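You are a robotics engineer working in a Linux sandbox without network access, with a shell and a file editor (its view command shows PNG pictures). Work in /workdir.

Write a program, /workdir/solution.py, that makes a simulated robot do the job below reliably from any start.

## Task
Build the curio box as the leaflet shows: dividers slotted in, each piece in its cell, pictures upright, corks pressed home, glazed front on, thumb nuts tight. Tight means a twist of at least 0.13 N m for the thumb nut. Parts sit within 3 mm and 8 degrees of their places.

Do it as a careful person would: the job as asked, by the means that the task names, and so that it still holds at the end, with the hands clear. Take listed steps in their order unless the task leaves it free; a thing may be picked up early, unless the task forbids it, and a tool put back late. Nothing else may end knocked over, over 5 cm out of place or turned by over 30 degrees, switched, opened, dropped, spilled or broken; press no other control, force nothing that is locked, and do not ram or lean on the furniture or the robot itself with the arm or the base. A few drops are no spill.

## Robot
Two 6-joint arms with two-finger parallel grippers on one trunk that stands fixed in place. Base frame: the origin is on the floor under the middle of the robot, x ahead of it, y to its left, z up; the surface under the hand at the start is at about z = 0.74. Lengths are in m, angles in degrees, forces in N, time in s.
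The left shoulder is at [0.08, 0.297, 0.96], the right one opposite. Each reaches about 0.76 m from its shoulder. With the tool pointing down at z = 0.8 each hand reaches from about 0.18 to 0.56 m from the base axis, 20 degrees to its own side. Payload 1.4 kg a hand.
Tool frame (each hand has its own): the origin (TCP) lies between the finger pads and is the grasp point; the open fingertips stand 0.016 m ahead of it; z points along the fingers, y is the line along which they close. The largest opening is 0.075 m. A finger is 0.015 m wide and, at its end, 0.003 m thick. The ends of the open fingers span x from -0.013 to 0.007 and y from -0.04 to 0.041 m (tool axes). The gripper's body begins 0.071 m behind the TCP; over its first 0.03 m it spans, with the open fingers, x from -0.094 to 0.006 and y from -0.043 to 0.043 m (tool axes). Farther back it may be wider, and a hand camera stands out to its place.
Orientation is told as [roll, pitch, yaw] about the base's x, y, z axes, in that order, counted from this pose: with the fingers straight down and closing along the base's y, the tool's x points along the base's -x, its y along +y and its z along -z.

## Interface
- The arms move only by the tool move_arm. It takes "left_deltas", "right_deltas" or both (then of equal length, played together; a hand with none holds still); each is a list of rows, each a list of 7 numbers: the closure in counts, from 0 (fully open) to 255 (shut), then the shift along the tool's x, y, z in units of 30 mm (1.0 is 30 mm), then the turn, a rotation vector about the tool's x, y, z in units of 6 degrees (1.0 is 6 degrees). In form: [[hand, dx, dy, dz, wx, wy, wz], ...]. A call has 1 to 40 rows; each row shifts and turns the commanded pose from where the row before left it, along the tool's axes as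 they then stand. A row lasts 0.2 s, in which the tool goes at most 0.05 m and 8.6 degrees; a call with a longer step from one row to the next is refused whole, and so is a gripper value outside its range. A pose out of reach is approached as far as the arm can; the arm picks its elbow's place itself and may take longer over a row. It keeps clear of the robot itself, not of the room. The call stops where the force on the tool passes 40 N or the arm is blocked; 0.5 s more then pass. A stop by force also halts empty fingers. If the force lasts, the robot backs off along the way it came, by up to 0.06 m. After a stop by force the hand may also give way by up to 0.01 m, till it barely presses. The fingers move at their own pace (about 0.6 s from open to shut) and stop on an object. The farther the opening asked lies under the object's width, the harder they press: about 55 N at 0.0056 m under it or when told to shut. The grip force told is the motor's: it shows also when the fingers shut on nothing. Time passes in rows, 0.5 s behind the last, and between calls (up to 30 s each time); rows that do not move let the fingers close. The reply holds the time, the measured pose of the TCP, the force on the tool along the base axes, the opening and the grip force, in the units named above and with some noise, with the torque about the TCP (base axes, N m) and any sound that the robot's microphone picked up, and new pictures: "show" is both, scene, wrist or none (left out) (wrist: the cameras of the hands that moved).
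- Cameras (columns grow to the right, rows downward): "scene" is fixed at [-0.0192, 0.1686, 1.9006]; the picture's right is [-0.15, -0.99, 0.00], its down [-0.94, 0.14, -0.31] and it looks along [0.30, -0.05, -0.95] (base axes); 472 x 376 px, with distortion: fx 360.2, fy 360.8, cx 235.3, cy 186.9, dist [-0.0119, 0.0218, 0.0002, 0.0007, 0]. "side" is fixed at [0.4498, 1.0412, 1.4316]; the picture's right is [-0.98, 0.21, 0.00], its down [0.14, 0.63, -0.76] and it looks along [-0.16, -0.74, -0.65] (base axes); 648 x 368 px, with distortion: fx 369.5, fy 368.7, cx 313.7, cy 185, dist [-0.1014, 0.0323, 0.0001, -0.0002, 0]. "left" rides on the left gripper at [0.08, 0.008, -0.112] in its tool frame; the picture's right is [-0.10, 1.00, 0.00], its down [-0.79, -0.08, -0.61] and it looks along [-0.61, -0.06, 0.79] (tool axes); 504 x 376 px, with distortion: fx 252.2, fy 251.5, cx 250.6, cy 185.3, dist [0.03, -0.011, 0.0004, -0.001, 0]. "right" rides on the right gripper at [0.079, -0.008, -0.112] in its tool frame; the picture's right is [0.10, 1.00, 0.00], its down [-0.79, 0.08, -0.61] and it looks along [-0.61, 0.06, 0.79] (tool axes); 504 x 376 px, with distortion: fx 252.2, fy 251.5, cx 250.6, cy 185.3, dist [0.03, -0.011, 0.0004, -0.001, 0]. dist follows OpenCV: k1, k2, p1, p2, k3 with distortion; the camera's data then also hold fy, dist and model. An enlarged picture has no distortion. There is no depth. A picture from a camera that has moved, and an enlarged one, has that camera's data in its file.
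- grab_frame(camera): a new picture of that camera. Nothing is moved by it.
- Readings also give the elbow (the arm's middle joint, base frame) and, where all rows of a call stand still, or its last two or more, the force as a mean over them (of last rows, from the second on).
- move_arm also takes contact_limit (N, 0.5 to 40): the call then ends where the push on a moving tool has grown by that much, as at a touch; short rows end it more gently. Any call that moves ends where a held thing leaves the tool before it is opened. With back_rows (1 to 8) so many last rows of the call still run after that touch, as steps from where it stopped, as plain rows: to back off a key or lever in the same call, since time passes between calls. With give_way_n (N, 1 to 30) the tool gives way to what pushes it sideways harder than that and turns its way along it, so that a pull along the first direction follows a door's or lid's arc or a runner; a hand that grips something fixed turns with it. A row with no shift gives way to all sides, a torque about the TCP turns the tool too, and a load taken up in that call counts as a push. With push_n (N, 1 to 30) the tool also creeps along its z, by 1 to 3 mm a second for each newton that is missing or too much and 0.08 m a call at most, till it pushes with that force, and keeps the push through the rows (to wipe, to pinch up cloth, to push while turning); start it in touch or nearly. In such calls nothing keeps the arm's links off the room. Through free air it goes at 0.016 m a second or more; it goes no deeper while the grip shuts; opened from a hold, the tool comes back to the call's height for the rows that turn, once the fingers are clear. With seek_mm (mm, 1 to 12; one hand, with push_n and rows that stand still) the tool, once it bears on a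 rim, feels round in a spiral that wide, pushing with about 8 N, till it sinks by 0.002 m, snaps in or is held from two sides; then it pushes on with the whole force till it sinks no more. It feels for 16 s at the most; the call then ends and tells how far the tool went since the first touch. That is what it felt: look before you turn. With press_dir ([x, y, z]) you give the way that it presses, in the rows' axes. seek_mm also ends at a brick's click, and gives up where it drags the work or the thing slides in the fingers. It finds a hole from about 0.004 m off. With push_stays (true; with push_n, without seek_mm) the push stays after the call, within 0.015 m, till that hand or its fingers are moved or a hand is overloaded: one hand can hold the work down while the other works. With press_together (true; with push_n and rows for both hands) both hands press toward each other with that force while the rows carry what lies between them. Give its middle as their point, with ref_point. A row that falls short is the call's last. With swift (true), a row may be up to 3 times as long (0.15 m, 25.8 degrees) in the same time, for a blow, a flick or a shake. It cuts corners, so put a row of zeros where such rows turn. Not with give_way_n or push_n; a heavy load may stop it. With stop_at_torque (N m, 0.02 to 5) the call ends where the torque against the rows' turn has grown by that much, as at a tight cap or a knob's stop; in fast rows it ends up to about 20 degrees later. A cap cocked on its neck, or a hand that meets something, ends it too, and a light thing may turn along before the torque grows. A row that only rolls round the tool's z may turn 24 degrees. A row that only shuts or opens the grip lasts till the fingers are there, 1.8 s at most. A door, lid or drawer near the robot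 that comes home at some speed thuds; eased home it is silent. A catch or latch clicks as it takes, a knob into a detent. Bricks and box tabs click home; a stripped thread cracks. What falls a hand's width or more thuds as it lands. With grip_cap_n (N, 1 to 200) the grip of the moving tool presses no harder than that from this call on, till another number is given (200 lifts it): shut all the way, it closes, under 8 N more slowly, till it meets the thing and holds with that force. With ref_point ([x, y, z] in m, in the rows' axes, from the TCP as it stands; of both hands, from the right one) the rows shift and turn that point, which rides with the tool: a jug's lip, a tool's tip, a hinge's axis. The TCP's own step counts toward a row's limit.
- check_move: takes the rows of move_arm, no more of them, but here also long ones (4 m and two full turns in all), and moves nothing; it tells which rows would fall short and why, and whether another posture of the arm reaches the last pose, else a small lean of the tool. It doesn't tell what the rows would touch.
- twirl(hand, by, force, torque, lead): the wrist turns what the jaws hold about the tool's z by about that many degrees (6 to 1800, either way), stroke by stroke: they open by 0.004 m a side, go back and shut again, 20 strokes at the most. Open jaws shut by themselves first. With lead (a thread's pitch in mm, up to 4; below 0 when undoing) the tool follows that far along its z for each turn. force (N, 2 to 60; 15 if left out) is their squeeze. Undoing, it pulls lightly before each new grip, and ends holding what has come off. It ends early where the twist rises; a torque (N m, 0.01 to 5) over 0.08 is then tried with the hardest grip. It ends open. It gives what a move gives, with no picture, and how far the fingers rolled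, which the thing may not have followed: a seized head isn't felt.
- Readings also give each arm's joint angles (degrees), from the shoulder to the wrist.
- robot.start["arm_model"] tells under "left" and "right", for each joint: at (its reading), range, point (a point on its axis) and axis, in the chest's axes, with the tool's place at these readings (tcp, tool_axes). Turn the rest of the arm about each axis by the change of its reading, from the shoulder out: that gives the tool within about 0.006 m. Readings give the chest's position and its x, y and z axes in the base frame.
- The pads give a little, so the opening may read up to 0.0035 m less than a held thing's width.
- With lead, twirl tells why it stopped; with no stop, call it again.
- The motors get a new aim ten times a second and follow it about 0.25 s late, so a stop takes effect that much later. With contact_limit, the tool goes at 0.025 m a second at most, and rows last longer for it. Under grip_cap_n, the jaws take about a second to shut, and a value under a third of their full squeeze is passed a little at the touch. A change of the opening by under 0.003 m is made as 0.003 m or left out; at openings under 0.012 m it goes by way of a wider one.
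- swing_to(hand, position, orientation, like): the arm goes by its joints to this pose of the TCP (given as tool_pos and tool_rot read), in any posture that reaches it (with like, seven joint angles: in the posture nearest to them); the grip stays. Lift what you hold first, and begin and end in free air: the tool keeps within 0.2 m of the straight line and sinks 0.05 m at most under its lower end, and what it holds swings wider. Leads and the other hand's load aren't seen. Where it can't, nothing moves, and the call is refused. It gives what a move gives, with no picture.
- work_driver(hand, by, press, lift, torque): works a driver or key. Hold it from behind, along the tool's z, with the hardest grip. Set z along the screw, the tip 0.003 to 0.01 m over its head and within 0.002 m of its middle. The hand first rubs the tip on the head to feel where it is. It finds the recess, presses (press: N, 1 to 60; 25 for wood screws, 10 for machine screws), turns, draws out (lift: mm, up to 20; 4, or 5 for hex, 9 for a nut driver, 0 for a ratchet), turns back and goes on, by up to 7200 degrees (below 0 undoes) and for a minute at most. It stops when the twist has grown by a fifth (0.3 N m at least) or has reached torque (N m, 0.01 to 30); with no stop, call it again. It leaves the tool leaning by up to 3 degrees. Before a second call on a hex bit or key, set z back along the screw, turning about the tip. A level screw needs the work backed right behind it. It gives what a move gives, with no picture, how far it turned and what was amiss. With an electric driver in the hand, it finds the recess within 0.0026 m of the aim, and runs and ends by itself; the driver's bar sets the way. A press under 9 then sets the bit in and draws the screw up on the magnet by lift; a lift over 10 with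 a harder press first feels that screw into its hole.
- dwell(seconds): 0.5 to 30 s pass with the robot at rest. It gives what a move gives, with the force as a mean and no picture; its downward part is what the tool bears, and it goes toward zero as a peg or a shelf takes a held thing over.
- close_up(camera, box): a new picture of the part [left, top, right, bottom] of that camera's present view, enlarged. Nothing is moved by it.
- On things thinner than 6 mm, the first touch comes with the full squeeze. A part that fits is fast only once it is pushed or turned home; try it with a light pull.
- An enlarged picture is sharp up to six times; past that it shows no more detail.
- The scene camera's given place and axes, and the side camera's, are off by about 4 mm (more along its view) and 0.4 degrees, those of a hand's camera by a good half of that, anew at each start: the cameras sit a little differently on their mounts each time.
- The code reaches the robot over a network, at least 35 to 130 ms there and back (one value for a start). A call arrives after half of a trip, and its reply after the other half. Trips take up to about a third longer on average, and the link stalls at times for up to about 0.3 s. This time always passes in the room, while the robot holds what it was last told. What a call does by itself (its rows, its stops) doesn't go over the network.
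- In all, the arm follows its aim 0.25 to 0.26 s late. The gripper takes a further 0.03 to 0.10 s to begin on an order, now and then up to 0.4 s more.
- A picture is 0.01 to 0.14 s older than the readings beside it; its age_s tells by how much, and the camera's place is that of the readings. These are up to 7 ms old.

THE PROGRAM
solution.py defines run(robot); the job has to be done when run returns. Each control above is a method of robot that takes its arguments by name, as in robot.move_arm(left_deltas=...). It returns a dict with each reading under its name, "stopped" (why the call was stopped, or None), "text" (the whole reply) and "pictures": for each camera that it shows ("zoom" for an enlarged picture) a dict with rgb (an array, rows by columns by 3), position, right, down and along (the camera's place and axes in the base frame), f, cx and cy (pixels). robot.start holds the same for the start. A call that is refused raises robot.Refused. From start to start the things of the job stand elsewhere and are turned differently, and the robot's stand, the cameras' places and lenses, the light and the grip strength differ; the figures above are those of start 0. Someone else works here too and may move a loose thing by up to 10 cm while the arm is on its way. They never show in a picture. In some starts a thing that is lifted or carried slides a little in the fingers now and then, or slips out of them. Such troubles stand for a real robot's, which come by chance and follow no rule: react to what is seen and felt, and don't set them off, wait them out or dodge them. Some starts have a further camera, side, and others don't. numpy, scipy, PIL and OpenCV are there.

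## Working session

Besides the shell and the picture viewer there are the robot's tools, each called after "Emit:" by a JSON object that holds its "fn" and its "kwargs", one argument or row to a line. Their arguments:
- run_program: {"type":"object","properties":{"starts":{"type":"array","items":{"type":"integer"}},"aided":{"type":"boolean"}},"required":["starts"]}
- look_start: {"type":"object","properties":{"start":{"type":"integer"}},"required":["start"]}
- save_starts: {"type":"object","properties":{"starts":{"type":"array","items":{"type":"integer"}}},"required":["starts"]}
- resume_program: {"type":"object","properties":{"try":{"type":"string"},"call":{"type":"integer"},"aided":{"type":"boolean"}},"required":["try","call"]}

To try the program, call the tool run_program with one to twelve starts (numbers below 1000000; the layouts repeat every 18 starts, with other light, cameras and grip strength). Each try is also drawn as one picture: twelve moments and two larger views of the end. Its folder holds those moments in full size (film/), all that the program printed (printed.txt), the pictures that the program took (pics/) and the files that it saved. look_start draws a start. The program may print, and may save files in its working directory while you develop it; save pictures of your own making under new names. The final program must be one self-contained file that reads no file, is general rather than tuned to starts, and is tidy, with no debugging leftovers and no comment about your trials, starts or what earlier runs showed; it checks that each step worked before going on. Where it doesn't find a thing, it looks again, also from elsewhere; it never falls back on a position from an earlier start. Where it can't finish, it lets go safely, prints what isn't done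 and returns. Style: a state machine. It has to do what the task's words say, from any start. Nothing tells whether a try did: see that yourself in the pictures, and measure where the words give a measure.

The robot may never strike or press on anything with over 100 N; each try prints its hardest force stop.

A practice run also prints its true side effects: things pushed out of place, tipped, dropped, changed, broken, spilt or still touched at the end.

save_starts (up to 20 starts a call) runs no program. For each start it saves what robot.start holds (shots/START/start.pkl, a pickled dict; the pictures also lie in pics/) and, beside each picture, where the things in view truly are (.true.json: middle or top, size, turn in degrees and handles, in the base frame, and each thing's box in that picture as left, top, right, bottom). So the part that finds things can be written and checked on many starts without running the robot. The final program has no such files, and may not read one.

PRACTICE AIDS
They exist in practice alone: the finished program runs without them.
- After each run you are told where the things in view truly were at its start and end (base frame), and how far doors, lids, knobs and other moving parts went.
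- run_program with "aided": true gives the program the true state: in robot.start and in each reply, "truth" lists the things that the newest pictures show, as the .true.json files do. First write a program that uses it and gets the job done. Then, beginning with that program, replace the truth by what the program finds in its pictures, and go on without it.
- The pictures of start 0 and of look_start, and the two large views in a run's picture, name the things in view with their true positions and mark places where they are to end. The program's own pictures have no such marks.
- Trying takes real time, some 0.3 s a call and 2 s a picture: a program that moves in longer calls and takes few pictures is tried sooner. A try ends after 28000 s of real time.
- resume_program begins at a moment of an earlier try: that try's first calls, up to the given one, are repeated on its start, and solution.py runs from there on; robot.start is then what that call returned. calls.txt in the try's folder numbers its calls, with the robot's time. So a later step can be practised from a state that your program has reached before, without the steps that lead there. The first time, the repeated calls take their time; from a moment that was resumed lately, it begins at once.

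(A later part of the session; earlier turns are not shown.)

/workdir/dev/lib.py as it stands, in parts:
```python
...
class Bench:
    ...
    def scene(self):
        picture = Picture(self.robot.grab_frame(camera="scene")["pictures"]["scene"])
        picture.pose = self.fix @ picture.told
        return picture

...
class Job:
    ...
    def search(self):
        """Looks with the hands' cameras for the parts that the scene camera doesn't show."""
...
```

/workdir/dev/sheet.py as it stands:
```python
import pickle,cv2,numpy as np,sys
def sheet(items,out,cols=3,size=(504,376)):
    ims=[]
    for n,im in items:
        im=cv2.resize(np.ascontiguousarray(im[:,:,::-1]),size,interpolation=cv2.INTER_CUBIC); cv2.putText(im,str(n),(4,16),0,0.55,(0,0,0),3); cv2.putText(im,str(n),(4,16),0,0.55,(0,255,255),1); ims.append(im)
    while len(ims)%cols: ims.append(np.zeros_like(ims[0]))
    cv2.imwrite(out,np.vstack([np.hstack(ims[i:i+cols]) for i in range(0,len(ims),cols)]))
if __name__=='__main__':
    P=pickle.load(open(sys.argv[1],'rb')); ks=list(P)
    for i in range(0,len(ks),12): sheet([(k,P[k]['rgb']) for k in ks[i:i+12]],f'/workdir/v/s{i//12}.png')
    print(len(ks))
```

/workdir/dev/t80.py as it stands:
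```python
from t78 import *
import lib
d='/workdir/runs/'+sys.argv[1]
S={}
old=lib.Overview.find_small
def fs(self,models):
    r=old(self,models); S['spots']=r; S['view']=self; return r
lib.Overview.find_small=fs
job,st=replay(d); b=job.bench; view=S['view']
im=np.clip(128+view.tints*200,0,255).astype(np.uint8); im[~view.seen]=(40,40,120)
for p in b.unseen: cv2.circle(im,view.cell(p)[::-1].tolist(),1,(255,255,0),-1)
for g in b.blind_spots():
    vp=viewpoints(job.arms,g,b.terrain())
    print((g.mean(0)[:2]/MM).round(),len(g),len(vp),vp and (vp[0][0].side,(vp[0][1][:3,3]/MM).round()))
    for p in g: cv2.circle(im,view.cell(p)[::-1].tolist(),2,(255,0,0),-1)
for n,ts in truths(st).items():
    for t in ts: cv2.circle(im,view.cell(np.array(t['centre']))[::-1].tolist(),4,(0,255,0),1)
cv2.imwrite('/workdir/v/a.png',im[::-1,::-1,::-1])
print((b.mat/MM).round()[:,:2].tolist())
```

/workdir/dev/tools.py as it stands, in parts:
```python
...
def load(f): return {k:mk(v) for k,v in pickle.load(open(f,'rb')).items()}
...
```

```bash
cd /workdir; grep -v "head pan" runs/044_start39/log.txt | awk '/== insert long/{n++} n==1' | cut -c1-150 | head -100
```

```text
== insert long divider call 85 t 128 cpu 16 mem 247
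  over [-0.6 2.2 1.3 | -0.3 -0.1 -0.2] (0.87 366)
helper 38 0.84
  large 0.70 240 [-1.7 -2.0 1.8 | -0.3 -0.9 -0.1]
    kept k/0092_large
  look [-0.2 -3.9 77.6 | 0.1 -0.8 -0.5] (0.80 645) [-0.3 -0.3 -0.8]
  large 0.74 336 [0.1 0.4 -0.1 | -0.4 -0.2 0.0]
  look [-1.5 -2.1 55.8 | -0.2 -1.9 -0.0] (0.84 516) [0.1 0.1 0.1]
  large 0.71 334 [-0.0 0.1 -0.0 | -0.1 -0.0 0.1]
  look [0.1 -0.0 43.0 | 0.3 -1.4 0.1] (0.85 491) [0.6 -0.2 0.1]
  large 0.73 334 [-0.0 -0.1 0.1 | 0.1 0.1 0.0]
  look [0.5 -0.2 37.4 | 0.3 -1.2 0.0] (0.85 472) [3.7 1.2 2.7]
  large 0.74 335 [-0.0 -0.6 0.3 | 0.4 0.8 0.2]
  look [0.8 -1.2 35.5 | 0.2 -0.4 -0.5] (0.85 468) [0.3 -0.6 1.4]
  large 0.73 336 [0.5 -0.3 -0.4 | -0.2 0.9 0.2]
  look [1.4 -1.5 33.4 | 0.1 -0.4 -0.2] (0.83 449) [4.2 3.8 -0.8]
  large 0.75 333 [-0.0 -0.1 -0.0 | -0.3 0.0 0.1]
  look [2.2 -1.2 32.1 | 0.0 -1.3 0.2] (0.86 449) [-1.9 -0.8 1.4]
  large 0.77 333 [-0.0 -0.0 -0.0 | -0.0 -0.1 0.2]
  look [1.8 -2.4 31.0 | -0.1 -1.6 -0.3] (0.84 447) [1.5 0.9 -0.2]
  large 0.78 329 [0.2 -0.1 -0.1 | -0.1 -0.1 0.0]
  look [1.1 -2.3 29.9 | -0.2 -1.7 -0.2] (0.85 444) [-0.3 -0.6 0.1]
  large 0.33 324 [0.1 -0.4 -0.2 | 0.1 -0.3 0.0]
    kept k/0128_large
  look [-0.1 -2.1 26.0 | 0.4 -0.8 -0.1] (0.83 452) [-5.6 -4.7 4.5]
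  large 0.29 325 [-0.6 0.7 0.1 | -0.2 -0.0 -0.1]
    kept k/0132_large
  look [-0.8 -2.1 22.1 | 0.5 -0.6 -0.1] (0.79 441) [-2.6 -4.4 3.5]
  large 0.28 310 [-0.5 0.5 -0.0 | -0.3 -0.4 -0.0]
    kept k/0136_large
  look [-1.5 -2.1 17.2 | 0.6 -0.4 -0.2] (0.80 399) [-2.2 -4.3 4.4]
  large 0.28 313 [-0.9 0.2 0.3 | -0.2 -0.2 -0.0]
    kept k/0140_large
  look [-1.3 -2.3 16.7 | 0.5 -0.5 -0.1] (0.81 390) [-1.3 -4.4 6.1]
  large 0.25 312 [-1.0 0.4 -0.1 | -0.4 -0.1 -0.1]
    kept k/0145_large
  look [-1.2 -2.6 15.8 | 0.3 -0.6 -0.0] (0.78 386) [-1.3 -4.2 6.1]
  large 0.27 313 [-1.0 0.3 -0.1 | -0.2 -0.3 -0.1]
    kept k/0150_large
  look [-1.2 -2.7 15.8 | 0.3 -0.7 -0.0] (0.79 384) [-0.5 -2.6 6.8]
  large 0.26 314 [-1.0 0.0 0.1 | -0.1 0.2 -0.1]
    kept k/0155_large
  look [-1.1 -2.7 15.9 | 0.2 -0.8 -0.0] (0.80 384) [-2.5 -2.8 5.0]
  large 0.25 315 [-0.9 -0.1 -0.1 | -0.0 -0.0 -0.0]
    kept k/0160_large
  look [-1.0 -2.8 15.9 | 0.3 -0.8 -0.1] (0.79 385) [-2.7 -4.5 6.6]
TROUBLE long divider it doesn't go in
== recover long divider call 161 t 192 cpu 23 mem 247
find_case 0.88 0.84 [-0.9 0.2 -0.0 | 0.0 0.0 -0.0] [-0.5 0.1 -0.0 | 0.0 0.0 -0.0]
```

```bash
cd /workdir/dev; python3 t80.py 044_start47 2>&1 | tail -3; cp ../v/a.png ../v/b.png; ls ../runs/044_start47/pics | head -12; python3 - <<'EOF'
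import cv2,glob,numpy as np
f=sorted(glob.glob('/workdir/runs/044_start47/pics/*scene.png'))[1]
a=cv2.resize(cv2.imread(f),None,fx=2,fy=2); b=cv2.imread('/workdir/v/b.png')
b=cv2.resize(b,(a.shape[1],int(b.shape[0]*a.shape[1]/b.shape[1])))
cv2.imwrite('/workdir/v/a.png',np.vstack([a[100:],b]))
EOF
```

```text
[335. 625.] 3 35 ('left', array([336., 610., 827.]))
[203. 330.] 2 6 ('right', array([243., 176., 929.]))
[[657.0, -404.0], [657.0, 504.0], [648.0, 513.0], [519.0, 634.0], [443.0, 706.0], [429.0, 718.0], [384.0, 718.0], [365.0, 717.0], [156.0, 667.0], [156.0, 279.0], [251.0, -209.0], [300.0, -413.0], [315.0, -414.0], [368.0, -414.0], [645.0, -410.0], [654.0, -407.0]]
000_left.json
000_left.png
000_right.json
000_right.png
000_scene.json
000_scene.png
000_side.json
000_side.png
004_scene.json
004_scene.png
005_zoom.json
005_zoom.png
```

View /workdir/v/a.png

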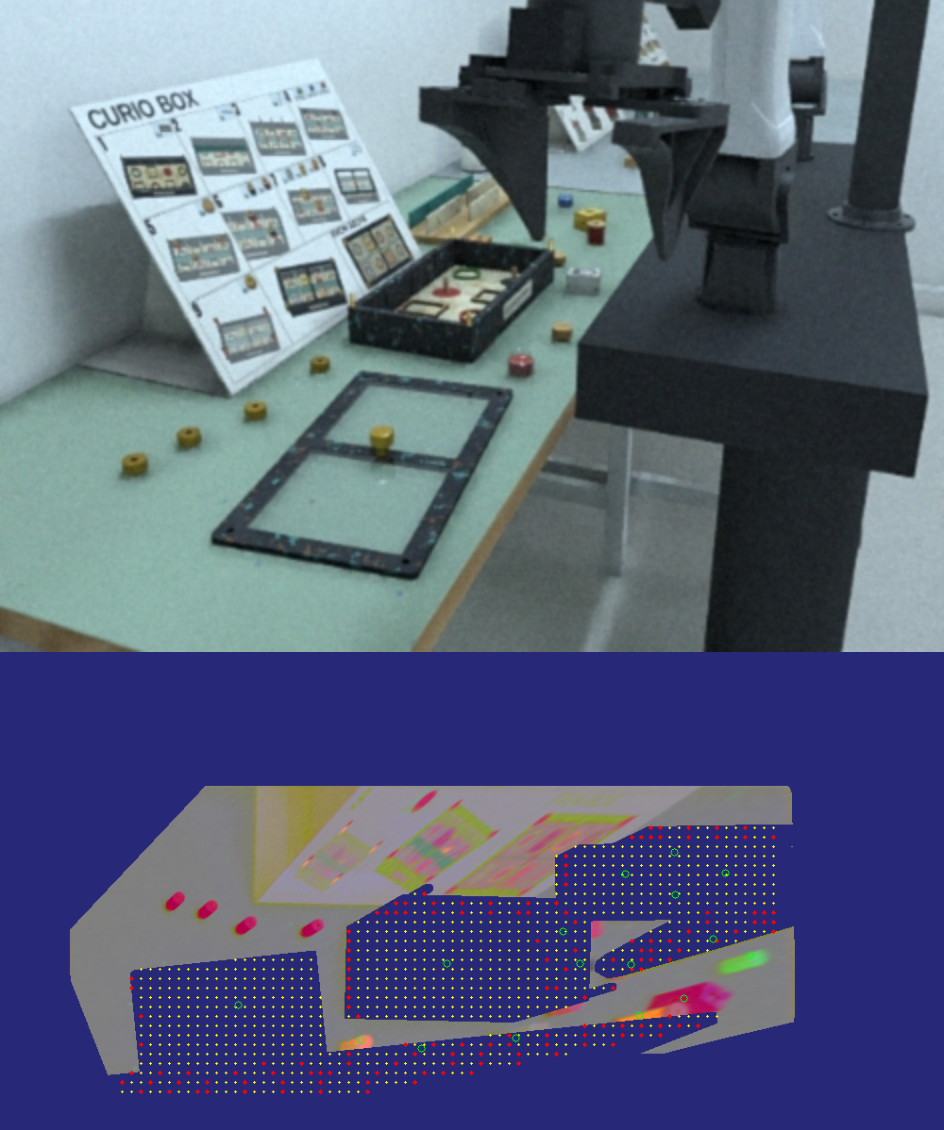

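```bash
cd /workdir; ls shots | sort -n | tr '\n' ' '; python3 - <<'EOF'
import glob,json,re,numpy as np
rows={}
for f in glob.glob('runs/04*/pics/000_scene.json')+glob.glob('shots/*/pics/*scene.json'):
    st=int(re.search(r'(?:start|shots/)(\d+)',f).group(1)); j=json.load(open(f))
    import os
    side=f.replace('scene','side'); s=json.load(open(side))['position'] if os.path.exists(side) else None
    rows[st]=(np.round(j['position'],2).tolist(),np.round(j['along'],2).tolist(),round(j['f']),s and np.round(s,2).tolist())
print()
for st in sorted(rows,key=lambda s:(s%18,s)): print(st%18,st,*rows[st])
EOF
```

```text
0 1 2 3 4 5 6 7 8 9 10 11 12 13 14 15 16 17 
0 0 [-0.02, 0.17, 1.9] [0.3, -0.05, -0.95] 360 [0.45, 1.04, 1.43]
0 18 [0.02, 0.01, 1.49] [0.46, 0.06, -0.89] 227 [0.41, 1.02, 1.46]
0 36 [0.51, 0.07, 1.9] [-0.15, 0.09, -0.98] 449 [-0.09, 0.91, 1.48]
1 1 [0.56, -0.17, 1.89] [-0.11, 0.06, -0.99] 382 [0.0, 1.15, 1.44]
1 19 [0.14, 0.13, 1.86] [0.31, -0.14, -0.94] 439 [0.13, 0.79, 1.43]
1 37 [0.66, -0.18, 1.87] [-0.17, 0.06, -0.98] 376 [-0.28, -1.46, 1.56]
2 2 [0.02, 0.01, 1.48] [0.44, 0.1, -0.89] 229 [0.52, -0.59, 1.71]
2 20 [0.02, 0.01, 1.48] [0.44, 0.09, -0.89] 176 [0.5, -1.32, 1.92]
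2 38 [0.53, -0.02, 1.94] [-0.12, 0.04, -0.99] 383 [-0.03, 0.96, 1.24]
3 3 [0.59, 0.12, 1.9] [-0.08, -0.07, -0.99] 438 [-0.21, 1.07, 1.38]
3 21 [0.54, 0.05, 1.91] [-0.08, -0.05, -1.0] 411 [-0.05, 0.7, 1.41]
3 39 [0.67, -0.24, 1.86] [-0.19, 0.15, -0.97] 391 [0.03, 0.89, 1.08]
4 4 [0.54, -0.14, 1.95] [-0.1, 0.18, -0.98] 337 [-0.08, 1.2, 1.6]
4 22 [0.65, 0.26, 2.26] [-0.14, -0.11, -0.98] 453 [-0.08, 0.84, 1.39]
5 5 [0.66, 0.19, 1.91] [-0.19, -0.13, -0.97] 416 [-0.08, 0.81, 1.28]
5 23 [0.66, -0.25, 1.88] [-0.2, 0.13, -0.97] 374 [-0.17, 0.7, 1.92]
5 41 [0.02, 0.01, 1.49] [0.54, 0.06, -0.84] 204 [0.59, -1.14, 1.57]
6 6 [0.0, 0.18, 1.84] [0.27, 0.06, -0.96] 416 [-0.14, 0.93, 1.42]
6 42 [0.01, 0.02, 1.48] [0.4, 0.12, -0.91] 204 [0.09, 1.0, 1.47]
7 7 [0.11, -0.17, 1.87] [0.29, 0.26, -0.92] 469 [-0.06, 1.11, 1.8]
7 25 [0.1, 0.12, 1.91] [0.25, -0.06, -0.97] 366 [0.48, -0.59, 1.65]
8 8 [0.51, -0.09, 1.92] [-0.16, 0.06, -0.98] 330 [-0.16, 0.57, 2.04]
8 26 [-0.04, 0.14, 2.2] [0.33, -0.07, -0.94] 493 [0.6, -0.54, 1.73]
8 44 [0.06, 0.16, 1.86] [0.36, -0.15, -0.92] 493 [0.5, -0.76, 1.51]
9 9 [0.22, 0.19, 2.27] [0.18, -0.15, -0.97] 493 [-0.01, 0.45, 1.75]
9 27 [0.14, 0.18, 1.89] [0.31, -0.19, -0.93] 478 [0.68, 0.74, 1.58]
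10 10 [0.16, 0.44, 2.19] [0.06, -0.24, -0.97] 444 [-0.17, 0.75, 1.42]
10 46 [0.27, 0.52, 2.17] [-0.01, -0.29, -0.96] 440 [-0.14, 0.83, 1.32]
11 11 [0.46, 0.09, 1.93] [-0.15, 0.02, -0.99] 438 [-0.07, 0.93, 1.42]
11 47 [-0.01, 1.07, 1.15] [0.35, -0.88, -0.33] 464 [0.53, -0.65, 1.56]
12 12 [0.68, 0.28, 1.91] [-0.18, -0.14, -0.97] 348 [0.1, 0.83, 1.53]
12 30 [0.65, -0.1, 1.91] [-0.2, 0.09, -0.98] 335 [-0.14, 1.08, 1.66]
13 13 [0.24, 0.15, 2.24] [0.05, -0.05, -1.0] 467 [0.05, 1.0, 1.07]
13 49 [-0.08, 0.42, 2.14] [0.28, -0.24, -0.93] 470 [-0.19, -1.09, 1.34]
14 14 [0.54, -0.05, 1.93] [-0.21, -0.01, -0.98] 425 [-0.51, -0.73, 2.29]
14 50 [0.08, 0.14, 1.93] [0.31, -0.08, -0.95] 425 [0.56, 0.64, 1.75]
15 15 [0.18, 0.01, 2.26] [0.13, 0.03, -0.99] 493 [-0.06, 1.25, 1.39]
15 51 [0.1, 0.24, 1.87] [0.27, -0.17, -0.95] 396 [-0.24, -0.53, 1.45]
16 16 [0.64, 0.05, 1.93] [-0.24, -0.06, -0.97] 416 [-0.24, -0.83, 2.34]
16 34 [0.11, 0.15, 1.89] [0.32, -0.09, -0.94] 493 [0.66, 0.87, 1.44]
17 17 [0.52, -0.32, 2.28] [-0.03, 0.25, -0.97] 449 [-0.12, 1.13, 1.61]
17 35 [0.68, 0.2, 1.96] [-0.23, -0.12, -0.96] 400 [0.13, 0.61, 1.75]
```

Emit:
{"fn": "save_starts", "kwargs": {
  "starts": [1000,1001,1002,1003,1004,1005,1006,1007,1008,1009,1010,1011,1012,1013,1014,1015,1016,1017,1018,1019]
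}}

```text
shots/1000: start.pkl, pics/000_scene.true.json, pics/000_right.true.json, pics/000_left.true.json, pics/000_side.true.json
shots/1001: start.pkl, pics/000_scene.true.json, pics/000_right.true.json, pics/000_left.true.json, pics/000_side.true.json
shots/1002: start.pkl, pics/000_scene.true.json, pics/000_right.true.json, pics/000_left.true.json, pics/000_side.true.json
shots/1003: start.pkl, pics/000_scene.true.json, pics/000_right.true.json, pics/000_left.true.json, pics/000_side.true.json
shots/1004: start.pkl, pics/000_scene.true.json, pics/000_right.true.json, pics/000_left.true.json, pics/000_side.true.json
shots/1005: start.pkl, pics/000_scene.true.json, pics/000_right.true.json, pics/000_left.true.json, pics/000_side.true.json
shots/1006: start.pkl, pics/000_scene.true.json, pics/000_right.true.json, pics/000_left.true.json, pics/000_side.true.json
shots/1007: start.pkl, pics/000_scene.true.json, pics/000_right.true.json, pics/000_left.true.json, pics/000_side.true.json
shots/1008: start.pkl, pics/000_scene.true.json, pics/000_right.true.json, pics/000_left.true.json, pics/000_side.true.json
shots/1009: start.pkl, pics/000_scene.true.json, pics/000_right.true.json, pics/000_left.true.json, pics/000_side.true.json
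shots/1010: start.pkl, pics/000_scene.true.json, pics/000_right.true.json, pics/000_left.true.json, pics/000_side.true.json
shots/1011: start.pkl, pics/000_scene.true.json, pics/000_right.true.json, pics/000_left.true.json, pics/000_side.true.json
shots/1012: start.pkl, pics/000_scene.true.json, pics/000_right.true.json, pics/000_left.true.json, pics/000_side.true.json
shots/1013: start.pkl, pics/000_scene.true.json, pics/000_right.true.json, pics/000_left.true.json, pics/000_side.true.json
shots/1014: start.pkl, pics/000_scene.true.json, pics/000_right.true.json, pics/000_left.true.json, pics/000_side.true.json
shots/1015: start.pkl, pics/000_scene.true.json, pics/000_right.true.json, pics/000_left.true.json, pics/000_side.true.json
shots/1016: start.pkl, pics/000_scene.true.json, pics/000_right.true.json, pics/000_left.true.json, pics/000_side.true.json
shots/1017: start.pkl, pics/000_scene.true.json, pics/000_right.true.json, pics/000_left.true.json, pics/000_side.true.json
shots/1018: start.pkl, pics/000_scene.true.json, pics/000_right.true.json, pics/000_left.true.json, pics/000_side.true.json
shots/1019: start.pkl, pics/000_scene.true.json, pics/000_right.true.json, pics/000_left.true.json, pics/000_side.true.json
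```

Emit:
{"fn": "save_starts", "kwargs": {
  "starts": [1020,1021,1022,1023,1024,1025,1026,1027,1028,1029,1030,1031,1032,1033,1034,1035,1036,1037,1038,1039]
}}

```text
shots/1020: start.pkl, pics/000_scene.true.json, pics/000_right.true.json, pics/000_left.true.json, pics/000_side.true.json
shots/1021: start.pkl, pics/000_scene.true.json, pics/000_right.true.json, pics/000_left.true.json, pics/000_side.true.json
shots/1022: start.pkl, pics/000_scene.true.json, pics/000_right.true.json, pics/000_left.true.json, pics/000_side.true.json
shots/1023: start.pkl, pics/000_scene.true.json, pics/000_right.true.json, pics/000_left.true.json, pics/000_side.true.json
shots/1024: start.pkl, pics/000_scene.true.json, pics/000_right.true.json, pics/000_left.true.json, pics/000_side.true.json
shots/1025: start.pkl, pics/000_scene.true.json, pics/000_right.true.json, pics/000_left.true.json, pics/000_side.true.json
shots/1026: start.pkl, pics/000_scene.true.json, pics/000_right.true.json, pics/000_left.true.json, pics/000_side.true.json
shots/1027: start.pkl, pics/000_scene.true.json, pics/000_right.true.json, pics/000_left.true.json, pics/000_side.true.json
shots/1028: start.pkl, pics/000_scene.true.json, pics/000_right.true.json, pics/000_left.true.json, pics/000_side.true.json
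shots/1029: start.pkl, pics/000_scene.true.json, pics/000_right.true.json, pics/000_left.true.json, pics/000_side.true.json
shots/1030: start.pkl, pics/000_scene.true.json, pics/000_right.true.json, pics/000_left.true.json, pics/000_side.true.json
shots/1031: start.pkl, pics/000_scene.true.json, pics/000_right.true.json, pics/000_left.true.json, pics/000_side.true.json
shots/1032: start.pkl, pics/000_scene.true.json, pics/000_right.true.json, pics/000_left.true.json, pics/000_side.true.json
shots/1033: start.pkl, pics/000_scene.true.json, pics/000_right.true.json, pics/000_left.true.json, pics/000_side.true.json
shots/1034: start.pkl, pics/000_scene.true.json, pics/000_right.true.json, pics/000_left.true.json, pics/000_side.true.json
shots/1035: start.pkl, pics/000_scene.true.json, pics/000_right.true.json, pics/000_left.true.json, pics/000_side.true.json
shots/1036: start.pkl, pics/000_scene.true.json, pics/000_right.true.json, pics/000_left.true.json, pics/000_side.true.json
shots/1037: start.pkl, pics/000_scene.true.json, pics/000_right.true.json, pics/000_left.true.json, pics/000_side.true.json
shots/1038: start.pkl, pics/000_scene.true.json, pics/000_right.true.json, pics/000_left.true.json, pics/000_side.true.json
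shots/1039: start.pkl, pics/000_scene.true.json, pics/000_right.true.json, pics/000_left.true.json, pics/000_side.true.json
```

Emit:
{"fn": "save_starts", "kwargs": {
  "starts": [1040,1041,1042,1043,1044,1045,1046,1047,1048,1049,1050,1051,1052,1053,1054,1055,1056,1057,1058,1059]
}}

```text
shots/1040: start.pkl, pics/000_scene.true.json, pics/000_right.true.json, pics/000_left.true.json, pics/000_side.true.json
shots/1041: start.pkl, pics/000_scene.true.json, pics/000_right.true.json, pics/000_left.true.json, pics/000_side.true.json
shots/1042: start.pkl, pics/000_scene.true.json, pics/000_right.true.json, pics/000_left.true.json, pics/000_side.true.json
shots/1043: start.pkl, pics/000_scene.true.json, pics/000_right.true.json, pics/000_left.true.json, pics/000_side.true.json
shots/1044: start.pkl, pics/000_scene.true.json, pics/000_right.true.json, pics/000_left.true.json, pics/000_side.true.json
shots/1045: start.pkl, pics/000_scene.true.json, pics/000_right.true.json, pics/000_left.true.json, pics/000_side.true.json
shots/1046: start.pkl, pics/000_scene.true.json, pics/000_right.true.json, pics/000_left.true.json, pics/000_side.true.json
shots/1047: start.pkl, pics/000_scene.true.json, pics/000_right.true.json, pics/000_left.true.json, pics/000_side.true.json
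shots/1048: start.pkl, pics/000_scene.true.json, pics/000_right.true.json, pics/000_left.true.json, pics/000_side.true.json
shots/1049: start.pkl, pics/000_scene.true.json, pics/000_right.true.json, pics/000_left.true.json, pics/000_side.true.json
shots/1050: start.pkl, pics/000_scene.true.json, pics/000_right.true.json, pics/000_left.true.json, pics/000_side.true.json
shots/1051: start.pkl, pics/000_scene.true.json, pics/000_right.true.json, pics/000_left.true.json, pics/000_side.true.json
shots/1052: start.pkl, pics/000_scene.true.json, pics/000_right.true.json, pics/000_left.true.json, pics/000_side.true.json
shots/1053: start.pkl, pics/000_scene.true.json, pics/000_right.true.json, pics/000_left.true.json, pics/000_side.true.json
shots/1054: start.pkl, pics/000_scene.true.json, pics/000_right.true.json, pics/000_left.true.json, pics/000_side.true.json
shots/1055: start.pkl, pics/000_scene.true.json, pics/000_right.true.json, pics/000_left.true.json, pics/000_side.true.json
shots/1056: start.pkl, pics/000_scene.true.json, pics/000_right.true.json, pics/000_left.true.json, pics/000_side.true.json
shots/1057: start.pkl, pics/000_scene.true.json, pics/000_right.true.json, pics/000_left.true.json, pics/000_side.true.json
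shots/1058: start.pkl, pics/000_scene.true.json, pics/000_right.true.json, pics/000_left.true.json, pics/000_side.true.json
shots/1059: start.pkl, pics/000_scene.true.json, pics/000_right.true.json, pics/000_left.true.json, pics/000_side.true.json
```

Emit:
{"fn": "save_starts", "kwargs": {
  "starts": [1060,1061,1062,1063,1064,1065,1066,1067,1068,1069,1070,1071,1072,1073,1074,1075,1076,1077,1078,1079]
}}

```text
shots/1060: start.pkl, pics/000_scene.true.json, pics/000_right.true.json, pics/000_left.true.json, pics/000_side.true.json
shots/1061: start.pkl, pics/000_scene.true.json, pics/000_right.true.json, pics/000_left.true.json, pics/000_side.true.json
shots/1062: start.pkl, pics/000_scene.true.json, pics/000_right.true.json, pics/000_left.true.json, pics/000_side.true.json
shots/1063: start.pkl, pics/000_scene.true.json, pics/000_right.true.json, pics/000_left.true.json, pics/000_side.true.json
shots/1064: start.pkl, pics/000_scene.true.json, pics/000_right.true.json, pics/000_left.true.json, pics/000_side.true.json
shots/1065: start.pkl, pics/000_scene.true.json, pics/000_right.true.json, pics/000_left.true.json, pics/000_side.true.json
shots/1066: start.pkl, pics/000_scene.true.json, pics/000_right.true.json, pics/000_left.true.json, pics/000_side.true.json
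shots/1067: start.pkl, pics/000_scene.true.json, pics/000_right.true.json, pics/000_left.true.json, pics/000_side.true.json
shots/1068: start.pkl, pics/000_scene.true.json, pics/000_right.true.json, pics/000_left.true.json, pics/000_side.true.json
shots/1069: start.pkl, pics/000_scene.true.json, pics/000_right.true.json, pics/000_left.true.json, pics/000_side.true.json
shots/1070: start.pkl, pics/000_scene.true.json, pics/000_right.true.json, pics/000_left.true.json, pics/000_side.true.json
shots/1071: start.pkl, pics/000_scene.true.json, pics/000_right.true.json, pics/000_left.true.json, pics/000_side.true.json
shots/1072: start.pkl, pics/000_scene.true.json, pics/000_right.true.json, pics/000_left.true.json, pics/000_side.true.json
shots/1073: start.pkl, pics/000_scene.true.json, pics/000_right.true.json, pics/000_left.true.json, pics/000_side.true.json
shots/1074: start.pkl, pics/000_scene.true.json, pics/000_right.true.json, pics/000_left.true.json, pics/000_side.true.json
shots/1075: start.pkl, pics/000_scene.true.json, pics/000_right.true.json, pics/000_left.true.json, pics/000_side.true.json
shots/1076: start.pkl, pics/000_scene.true.json, pics/000_right.true.json, pics/000_left.true.json, pics/000_side.true.json
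shots/1077: start.pkl, pics/000_scene.true.json, pics/000_right.true.json, pics/000_left.true.json, pics/000_side.true.json
shots/1078: start.pkl, pics/000_scene.true.json, pics/000_right.true.json, pics/000_left.true.json, pics/000_side.true.json
shots/1079: start.pkl, pics/000_scene.true.json, pics/000_right.true.json, pics/000_left.true.json, pics/000_side.true.json
```

Emit:
{"fn": "save_starts", "kwargs": {
  "starts": [1080,1081,1082,1083,1084,1085,1086,1087,1088,1089,1090,1091,1092,1093,1094,1095,1096,1097,1098,1099]
}}

```text
shots/1080: start.pkl, pics/000_scene.true.json, pics/000_right.true.json, pics/000_left.true.json, pics/000_side.true.json
shots/1081: start.pkl, pics/000_scene.true.json, pics/000_right.true.json, pics/000_left.true.json, pics/000_side.true.json
shots/1082: start.pkl, pics/000_scene.true.json, pics/000_right.true.json, pics/000_left.true.json, pics/000_side.true.json
shots/1083: start.pkl, pics/000_scene.true.json, pics/000_right.true.json, pics/000_left.true.json, pics/000_side.true.json
shots/1084: start.pkl, pics/000_scene.true.json, pics/000_right.true.json, pics/000_left.true.json, pics/000_side.true.json
shots/1085: start.pkl, pics/000_scene.true.json, pics/000_right.true.json, pics/000_left.true.json, pics/000_side.true.json
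shots/1086: start.pkl, pics/000_scene.true.json, pics/000_right.true.json, pics/000_left.true.json, pics/000_side.true.json
shots/1087: start.pkl, pics/000_scene.true.json, pics/000_right.true.json, pics/000_left.true.json, pics/000_side.true.json
shots/1088: start.pkl, pics/000_scene.true.json, pics/000_right.true.json, pics/000_left.true.json, pics/000_side.true.json
shots/1089: start.pkl, pics/000_scene.true.json, pics/000_right.true.json, pics/000_left.true.json, pics/000_side.true.json
shots/1090: start.pkl, pics/000_scene.true.json, pics/000_right.true.json, pics/000_left.true.json, pics/000_side.true.json
shots/1091: start.pkl, pics/000_scene.true.json, pics/000_right.true.json, pics/000_left.true.json, pics/000_side.true.json
shots/1092: start.pkl, pics/000_scene.true.json, pics/000_right.true.json, pics/000_left.true.json, pics/000_side.true.json
shots/1093: start.pkl, pics/000_scene.true.json, pics/000_right.true.json, pics/000_left.true.json, pics/000_side.true.json
shots/1094: start.pkl, pics/000_scene.true.json, pics/000_right.true.json, pics/000_left.true.json, pics/000_side.true.json
shots/1095: start.pkl, pics/000_scene.true.json, pics/000_right.true.json, pics/000_left.true.json, pics/000_side.true.json
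shots/1096: start.pkl, pics/000_scene.true.json, pics/000_right.true.json, pics/000_left.true.json, pics/000_side.true.json
shots/1097: start.pkl, pics/000_scene.true.json, pics/000_right.true.json, pics/000_left.true.json, pics/000_side.true.json
shots/1098: start.pkl, pics/000_scene.true.json, pics/000_right.true.json, pics/000_left.true.json, pics/000_side.true.json
shots/1099: start.pkl, pics/000_scene.true.json, pics/000_right.true.json, pics/000_left.true.json, pics/000_side.true.json
```

```bash
cd /workdir; python3 - <<'EOF'
import glob,json,re,os,numpy as np
rows={}
for f in glob.glob('shots/1???/pics/*scene.json'):
    st=int(re.search(r'(?:start|shots/)(\d+)',f).group(1)); j=json.load(open(f))
    side=f.replace('scene','side'); s=json.load(open(side)) if os.path.exists(side) else None
    rows[st]=(np.round(j['position'],2).tolist(),np.round(j['along'],2).tolist(),round(j['f']),s and (np.round(s['position'],2).tolist(),round(s['along'][2],2)))
print(len(rows),'no side',sum(r[3] is None for r in rows.values()))
print(np.sort([r[1][2] for r in rows.values()]))
for st in sorted(rows):
    if rows[st][1][2]>-.88 or rows[st][3] is None: print(st%18,st,*rows[st])
EOF
```

```text
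100 no side 0
[-1.   -1.   -1.   -1.   -1.   -1.   -1.   -0.99 -0.99 -0.99 -0.99 -0.99
 -0.99 -0.99 -0.99 -0.99 -0.99 -0.99 -0.99 -0.99 -0.99 -0.99 -0.99 -0.98
 -0.98 -0.98 -0.98 -0.98 -0.98 -0.98 -0.98 -0.98 -0.98 -0.98 -0.98 -0.98
 -0.98 -0.98 -0.98 -0.98 -0.98 -0.98 -0.98 -0.98 -0.98 -0.97 -0.97 -0.97
 -0.97 -0.97 -0.97 -0.97 -0.97 -0.97 -0.97 -0.96 -0.96 -0.96 -0.96 -0.96
 -0.96 -0.95 -0.95 -0.95 -0.95 -0.95 -0.95 -0.95 -0.94 -0.94 -0.94 -0.94
 -0.94 -0.94 -0.94 -0.94 -0.94 -0.94 -0.93 -0.93 -0.93 -0.92 -0.92 -0.92
 -0.91 -0.91 -0.91 -0.91 -0.91 -0.9  -0.9  -0.9  -0.9  -0.9  -0.89 -0.89
 -0.89 -0.74 -0.63 -0.63]
14 1004 [0.56, -0.75, 1.51] [-0.31, 0.59, -0.74] 360 ([0.09, 0.87, 1.51], -0.68)
11 1037 [-0.3, -0.43, 1.55] [0.67, 0.4, -0.63] 493 ([0.01, 0.87, 1.55], -0.73)
11 1091 [-0.06, 0.92, 1.44] [0.36, -0.68, -0.63] 411 ([0.32, -1.07, 1.61], -0.63)
```

```bash
cd /workdir; cat dev/tools.py; python3 - <<'EOF'
import cv2,numpy as np
ims=[]
for st in (1004,1037,1091):
    r=[]
    for c in ('scene','side'):
        im=cv2.imread(f'/workdir/shots/{st}/pics/000_{c}.png'); r.append(cv2.resize(im,(560,400)))
    ims.append(np.hstack(r))
cv2.imwrite('/workdir/v/a.png',np.vstack(ims))
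EOF
```

```text
import sys; sys.path.insert(0,'/workdir/dev')
from lib import *; import pickle,json,glob,time
from sheet import sheet
np.set_printoptions(precision=1,suppress=True,linewidth=200)
def mk(d):
    p=Picture.__new__(Picture); p.__dict__.update(d); p.grains={}; p.size=np.array(p.rgb.shape[1::-1]); p.smooth=cv2.GaussianBlur(p.rgb.astype(np.float32),(0,0),.7); return p
def load(f): return {k:mk(v) for k,v in pickle.load(open(f,'rb')).items()}
def overlay(p,pose,solids,scen,k=1,im=None,col=(255,0,0),blind=False):
    im=cv2.resize(p.rgb,None,fx=k,fy=k,interpolation=cv2.INTER_CUBIC) if im is None else im
    e=Edges(p,pose,solids,scen,blind)
    for u in (p.pixels(apply(pose,e.points))+.5)*k-.5: cv2.circle(im,(int(round(u[0]*8)),int(round(u[1]*8))),11,col,-1,cv2.LINE_AA,3)
    return im
def mmdeg(T):
    v=untwist(T); return np.r_[v[:3]/MM,v[3:]/DEG]
from scipy.optimize import least_squares
def bundle(fn,G,free,groups,widths=(8,5,3,2,2),gs=2.0,blind=False):
    """groups: [pictures,pose,scenery,sigma(6)] ; poses are updated in place"""
    G=dict(G); G0=dict(G); n=len(free); P0=[g[1] for g in groups]
    for w in widths:
        S=fn(G); SS=[fn({**G,k:G[k]+1e-5}) for k in free]; R=[];J=[];W=[]
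        for i,g in enumerate(groups):
            for p in g[0]:
                e=Edges(p,g[1],S,g[2],blind)
                if not len(e.points): continue
                e.measure(g[1],w); r,sl=e.linearise(g[1],g[1]); j=np.zeros((len(r),n+6*len(groups))); j[:,n+6*i:n+6*i+6]=sl*g[3]; eye=apply(inv(g[1]),p.pose[:3,3])
                for a,s in enumerate(SS):
                    q=np.vstack([o.edges(eye)[0] for o in s]); j[:,a]=((q[e.index]-e.points)*sl[:,:3]).sum(1)/1e-5
                R.append(r);J.append(j);W.append(e.weight)
        r,J,W=np.concatenate(R),np.vstack(J),np.concatenate(W); pr=np.r_[np.full(n,gs**-2),np.ones(6*len(groups))]
        x0=np.r_[[G[k]-G0[k] for k in free],np.concatenate([untwist(inv(a)@g[1])/g[3] for a,g in zip(P0,groups)])]; x=0*x0
        for it in range(5):
            V=W/(1+((r-J@x)/(.4*w/(1+.5*it)+.2))**2)**2; H=J.T@(J*V[:,None])+np.diag(pr); x=np.linalg.solve(H,J.T@(V*r)-pr*x0)
        for a,k in enumerate(free): G[k]+=x[a]
        for i,g in enumerate(groups): g[1]=g[1]@twist(x[n+6*i:n+6*i+6]*g[3])
    print({k:round(float(G[k]),2) for k in free},'inl',np.mean((np.abs(r-J@x)<1)&(W>.3)).round(2),len(r)); return G
def truths(s):
    T={}
    for cam in ('scene','side','left','right'):
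        j=json.load(open(f'/workdir/shots/{s}/pics/000_{cam}.true.json'))
        for t in (j if isinstance(j,list) else j['things']):
            L=T.setdefault(t['name'],[])
            if not any(u['centre']==t['centre'] for u in L): L.append(t)
    return T
NAMES={'jar':'{} pigment jar','reel':'{} cotton reel','block':'{} picture block'}
def tname(p): return NAMES[p.kind].format(p.name.split()[0]) if p.kind in NAMES else {'cork':'cork stopper','front':'glazed front'}.get(p.name,p.name)
class FakeRobot:
    def __init__(s,st): s.start=pickle.load(open(f'/workdir/shots/{st}/start.pkl','rb'))
LEAF=[(103,55),(114,124),(100,45),(137,61),(106,109),(102,50),(102,73),(116,62),(100,40),(122,60),(118,85),(106,79),(100,78),(100,41),(102,52),(133,50),(108,73),(112,118)]
def survey_dir(st): return {10:'/workdir/runs/011_start10',11:'/workdir/runs/018_start11'}.get(st) or glob.glob(f'/workdir/runs/03[12]_start{st}')[0]
```

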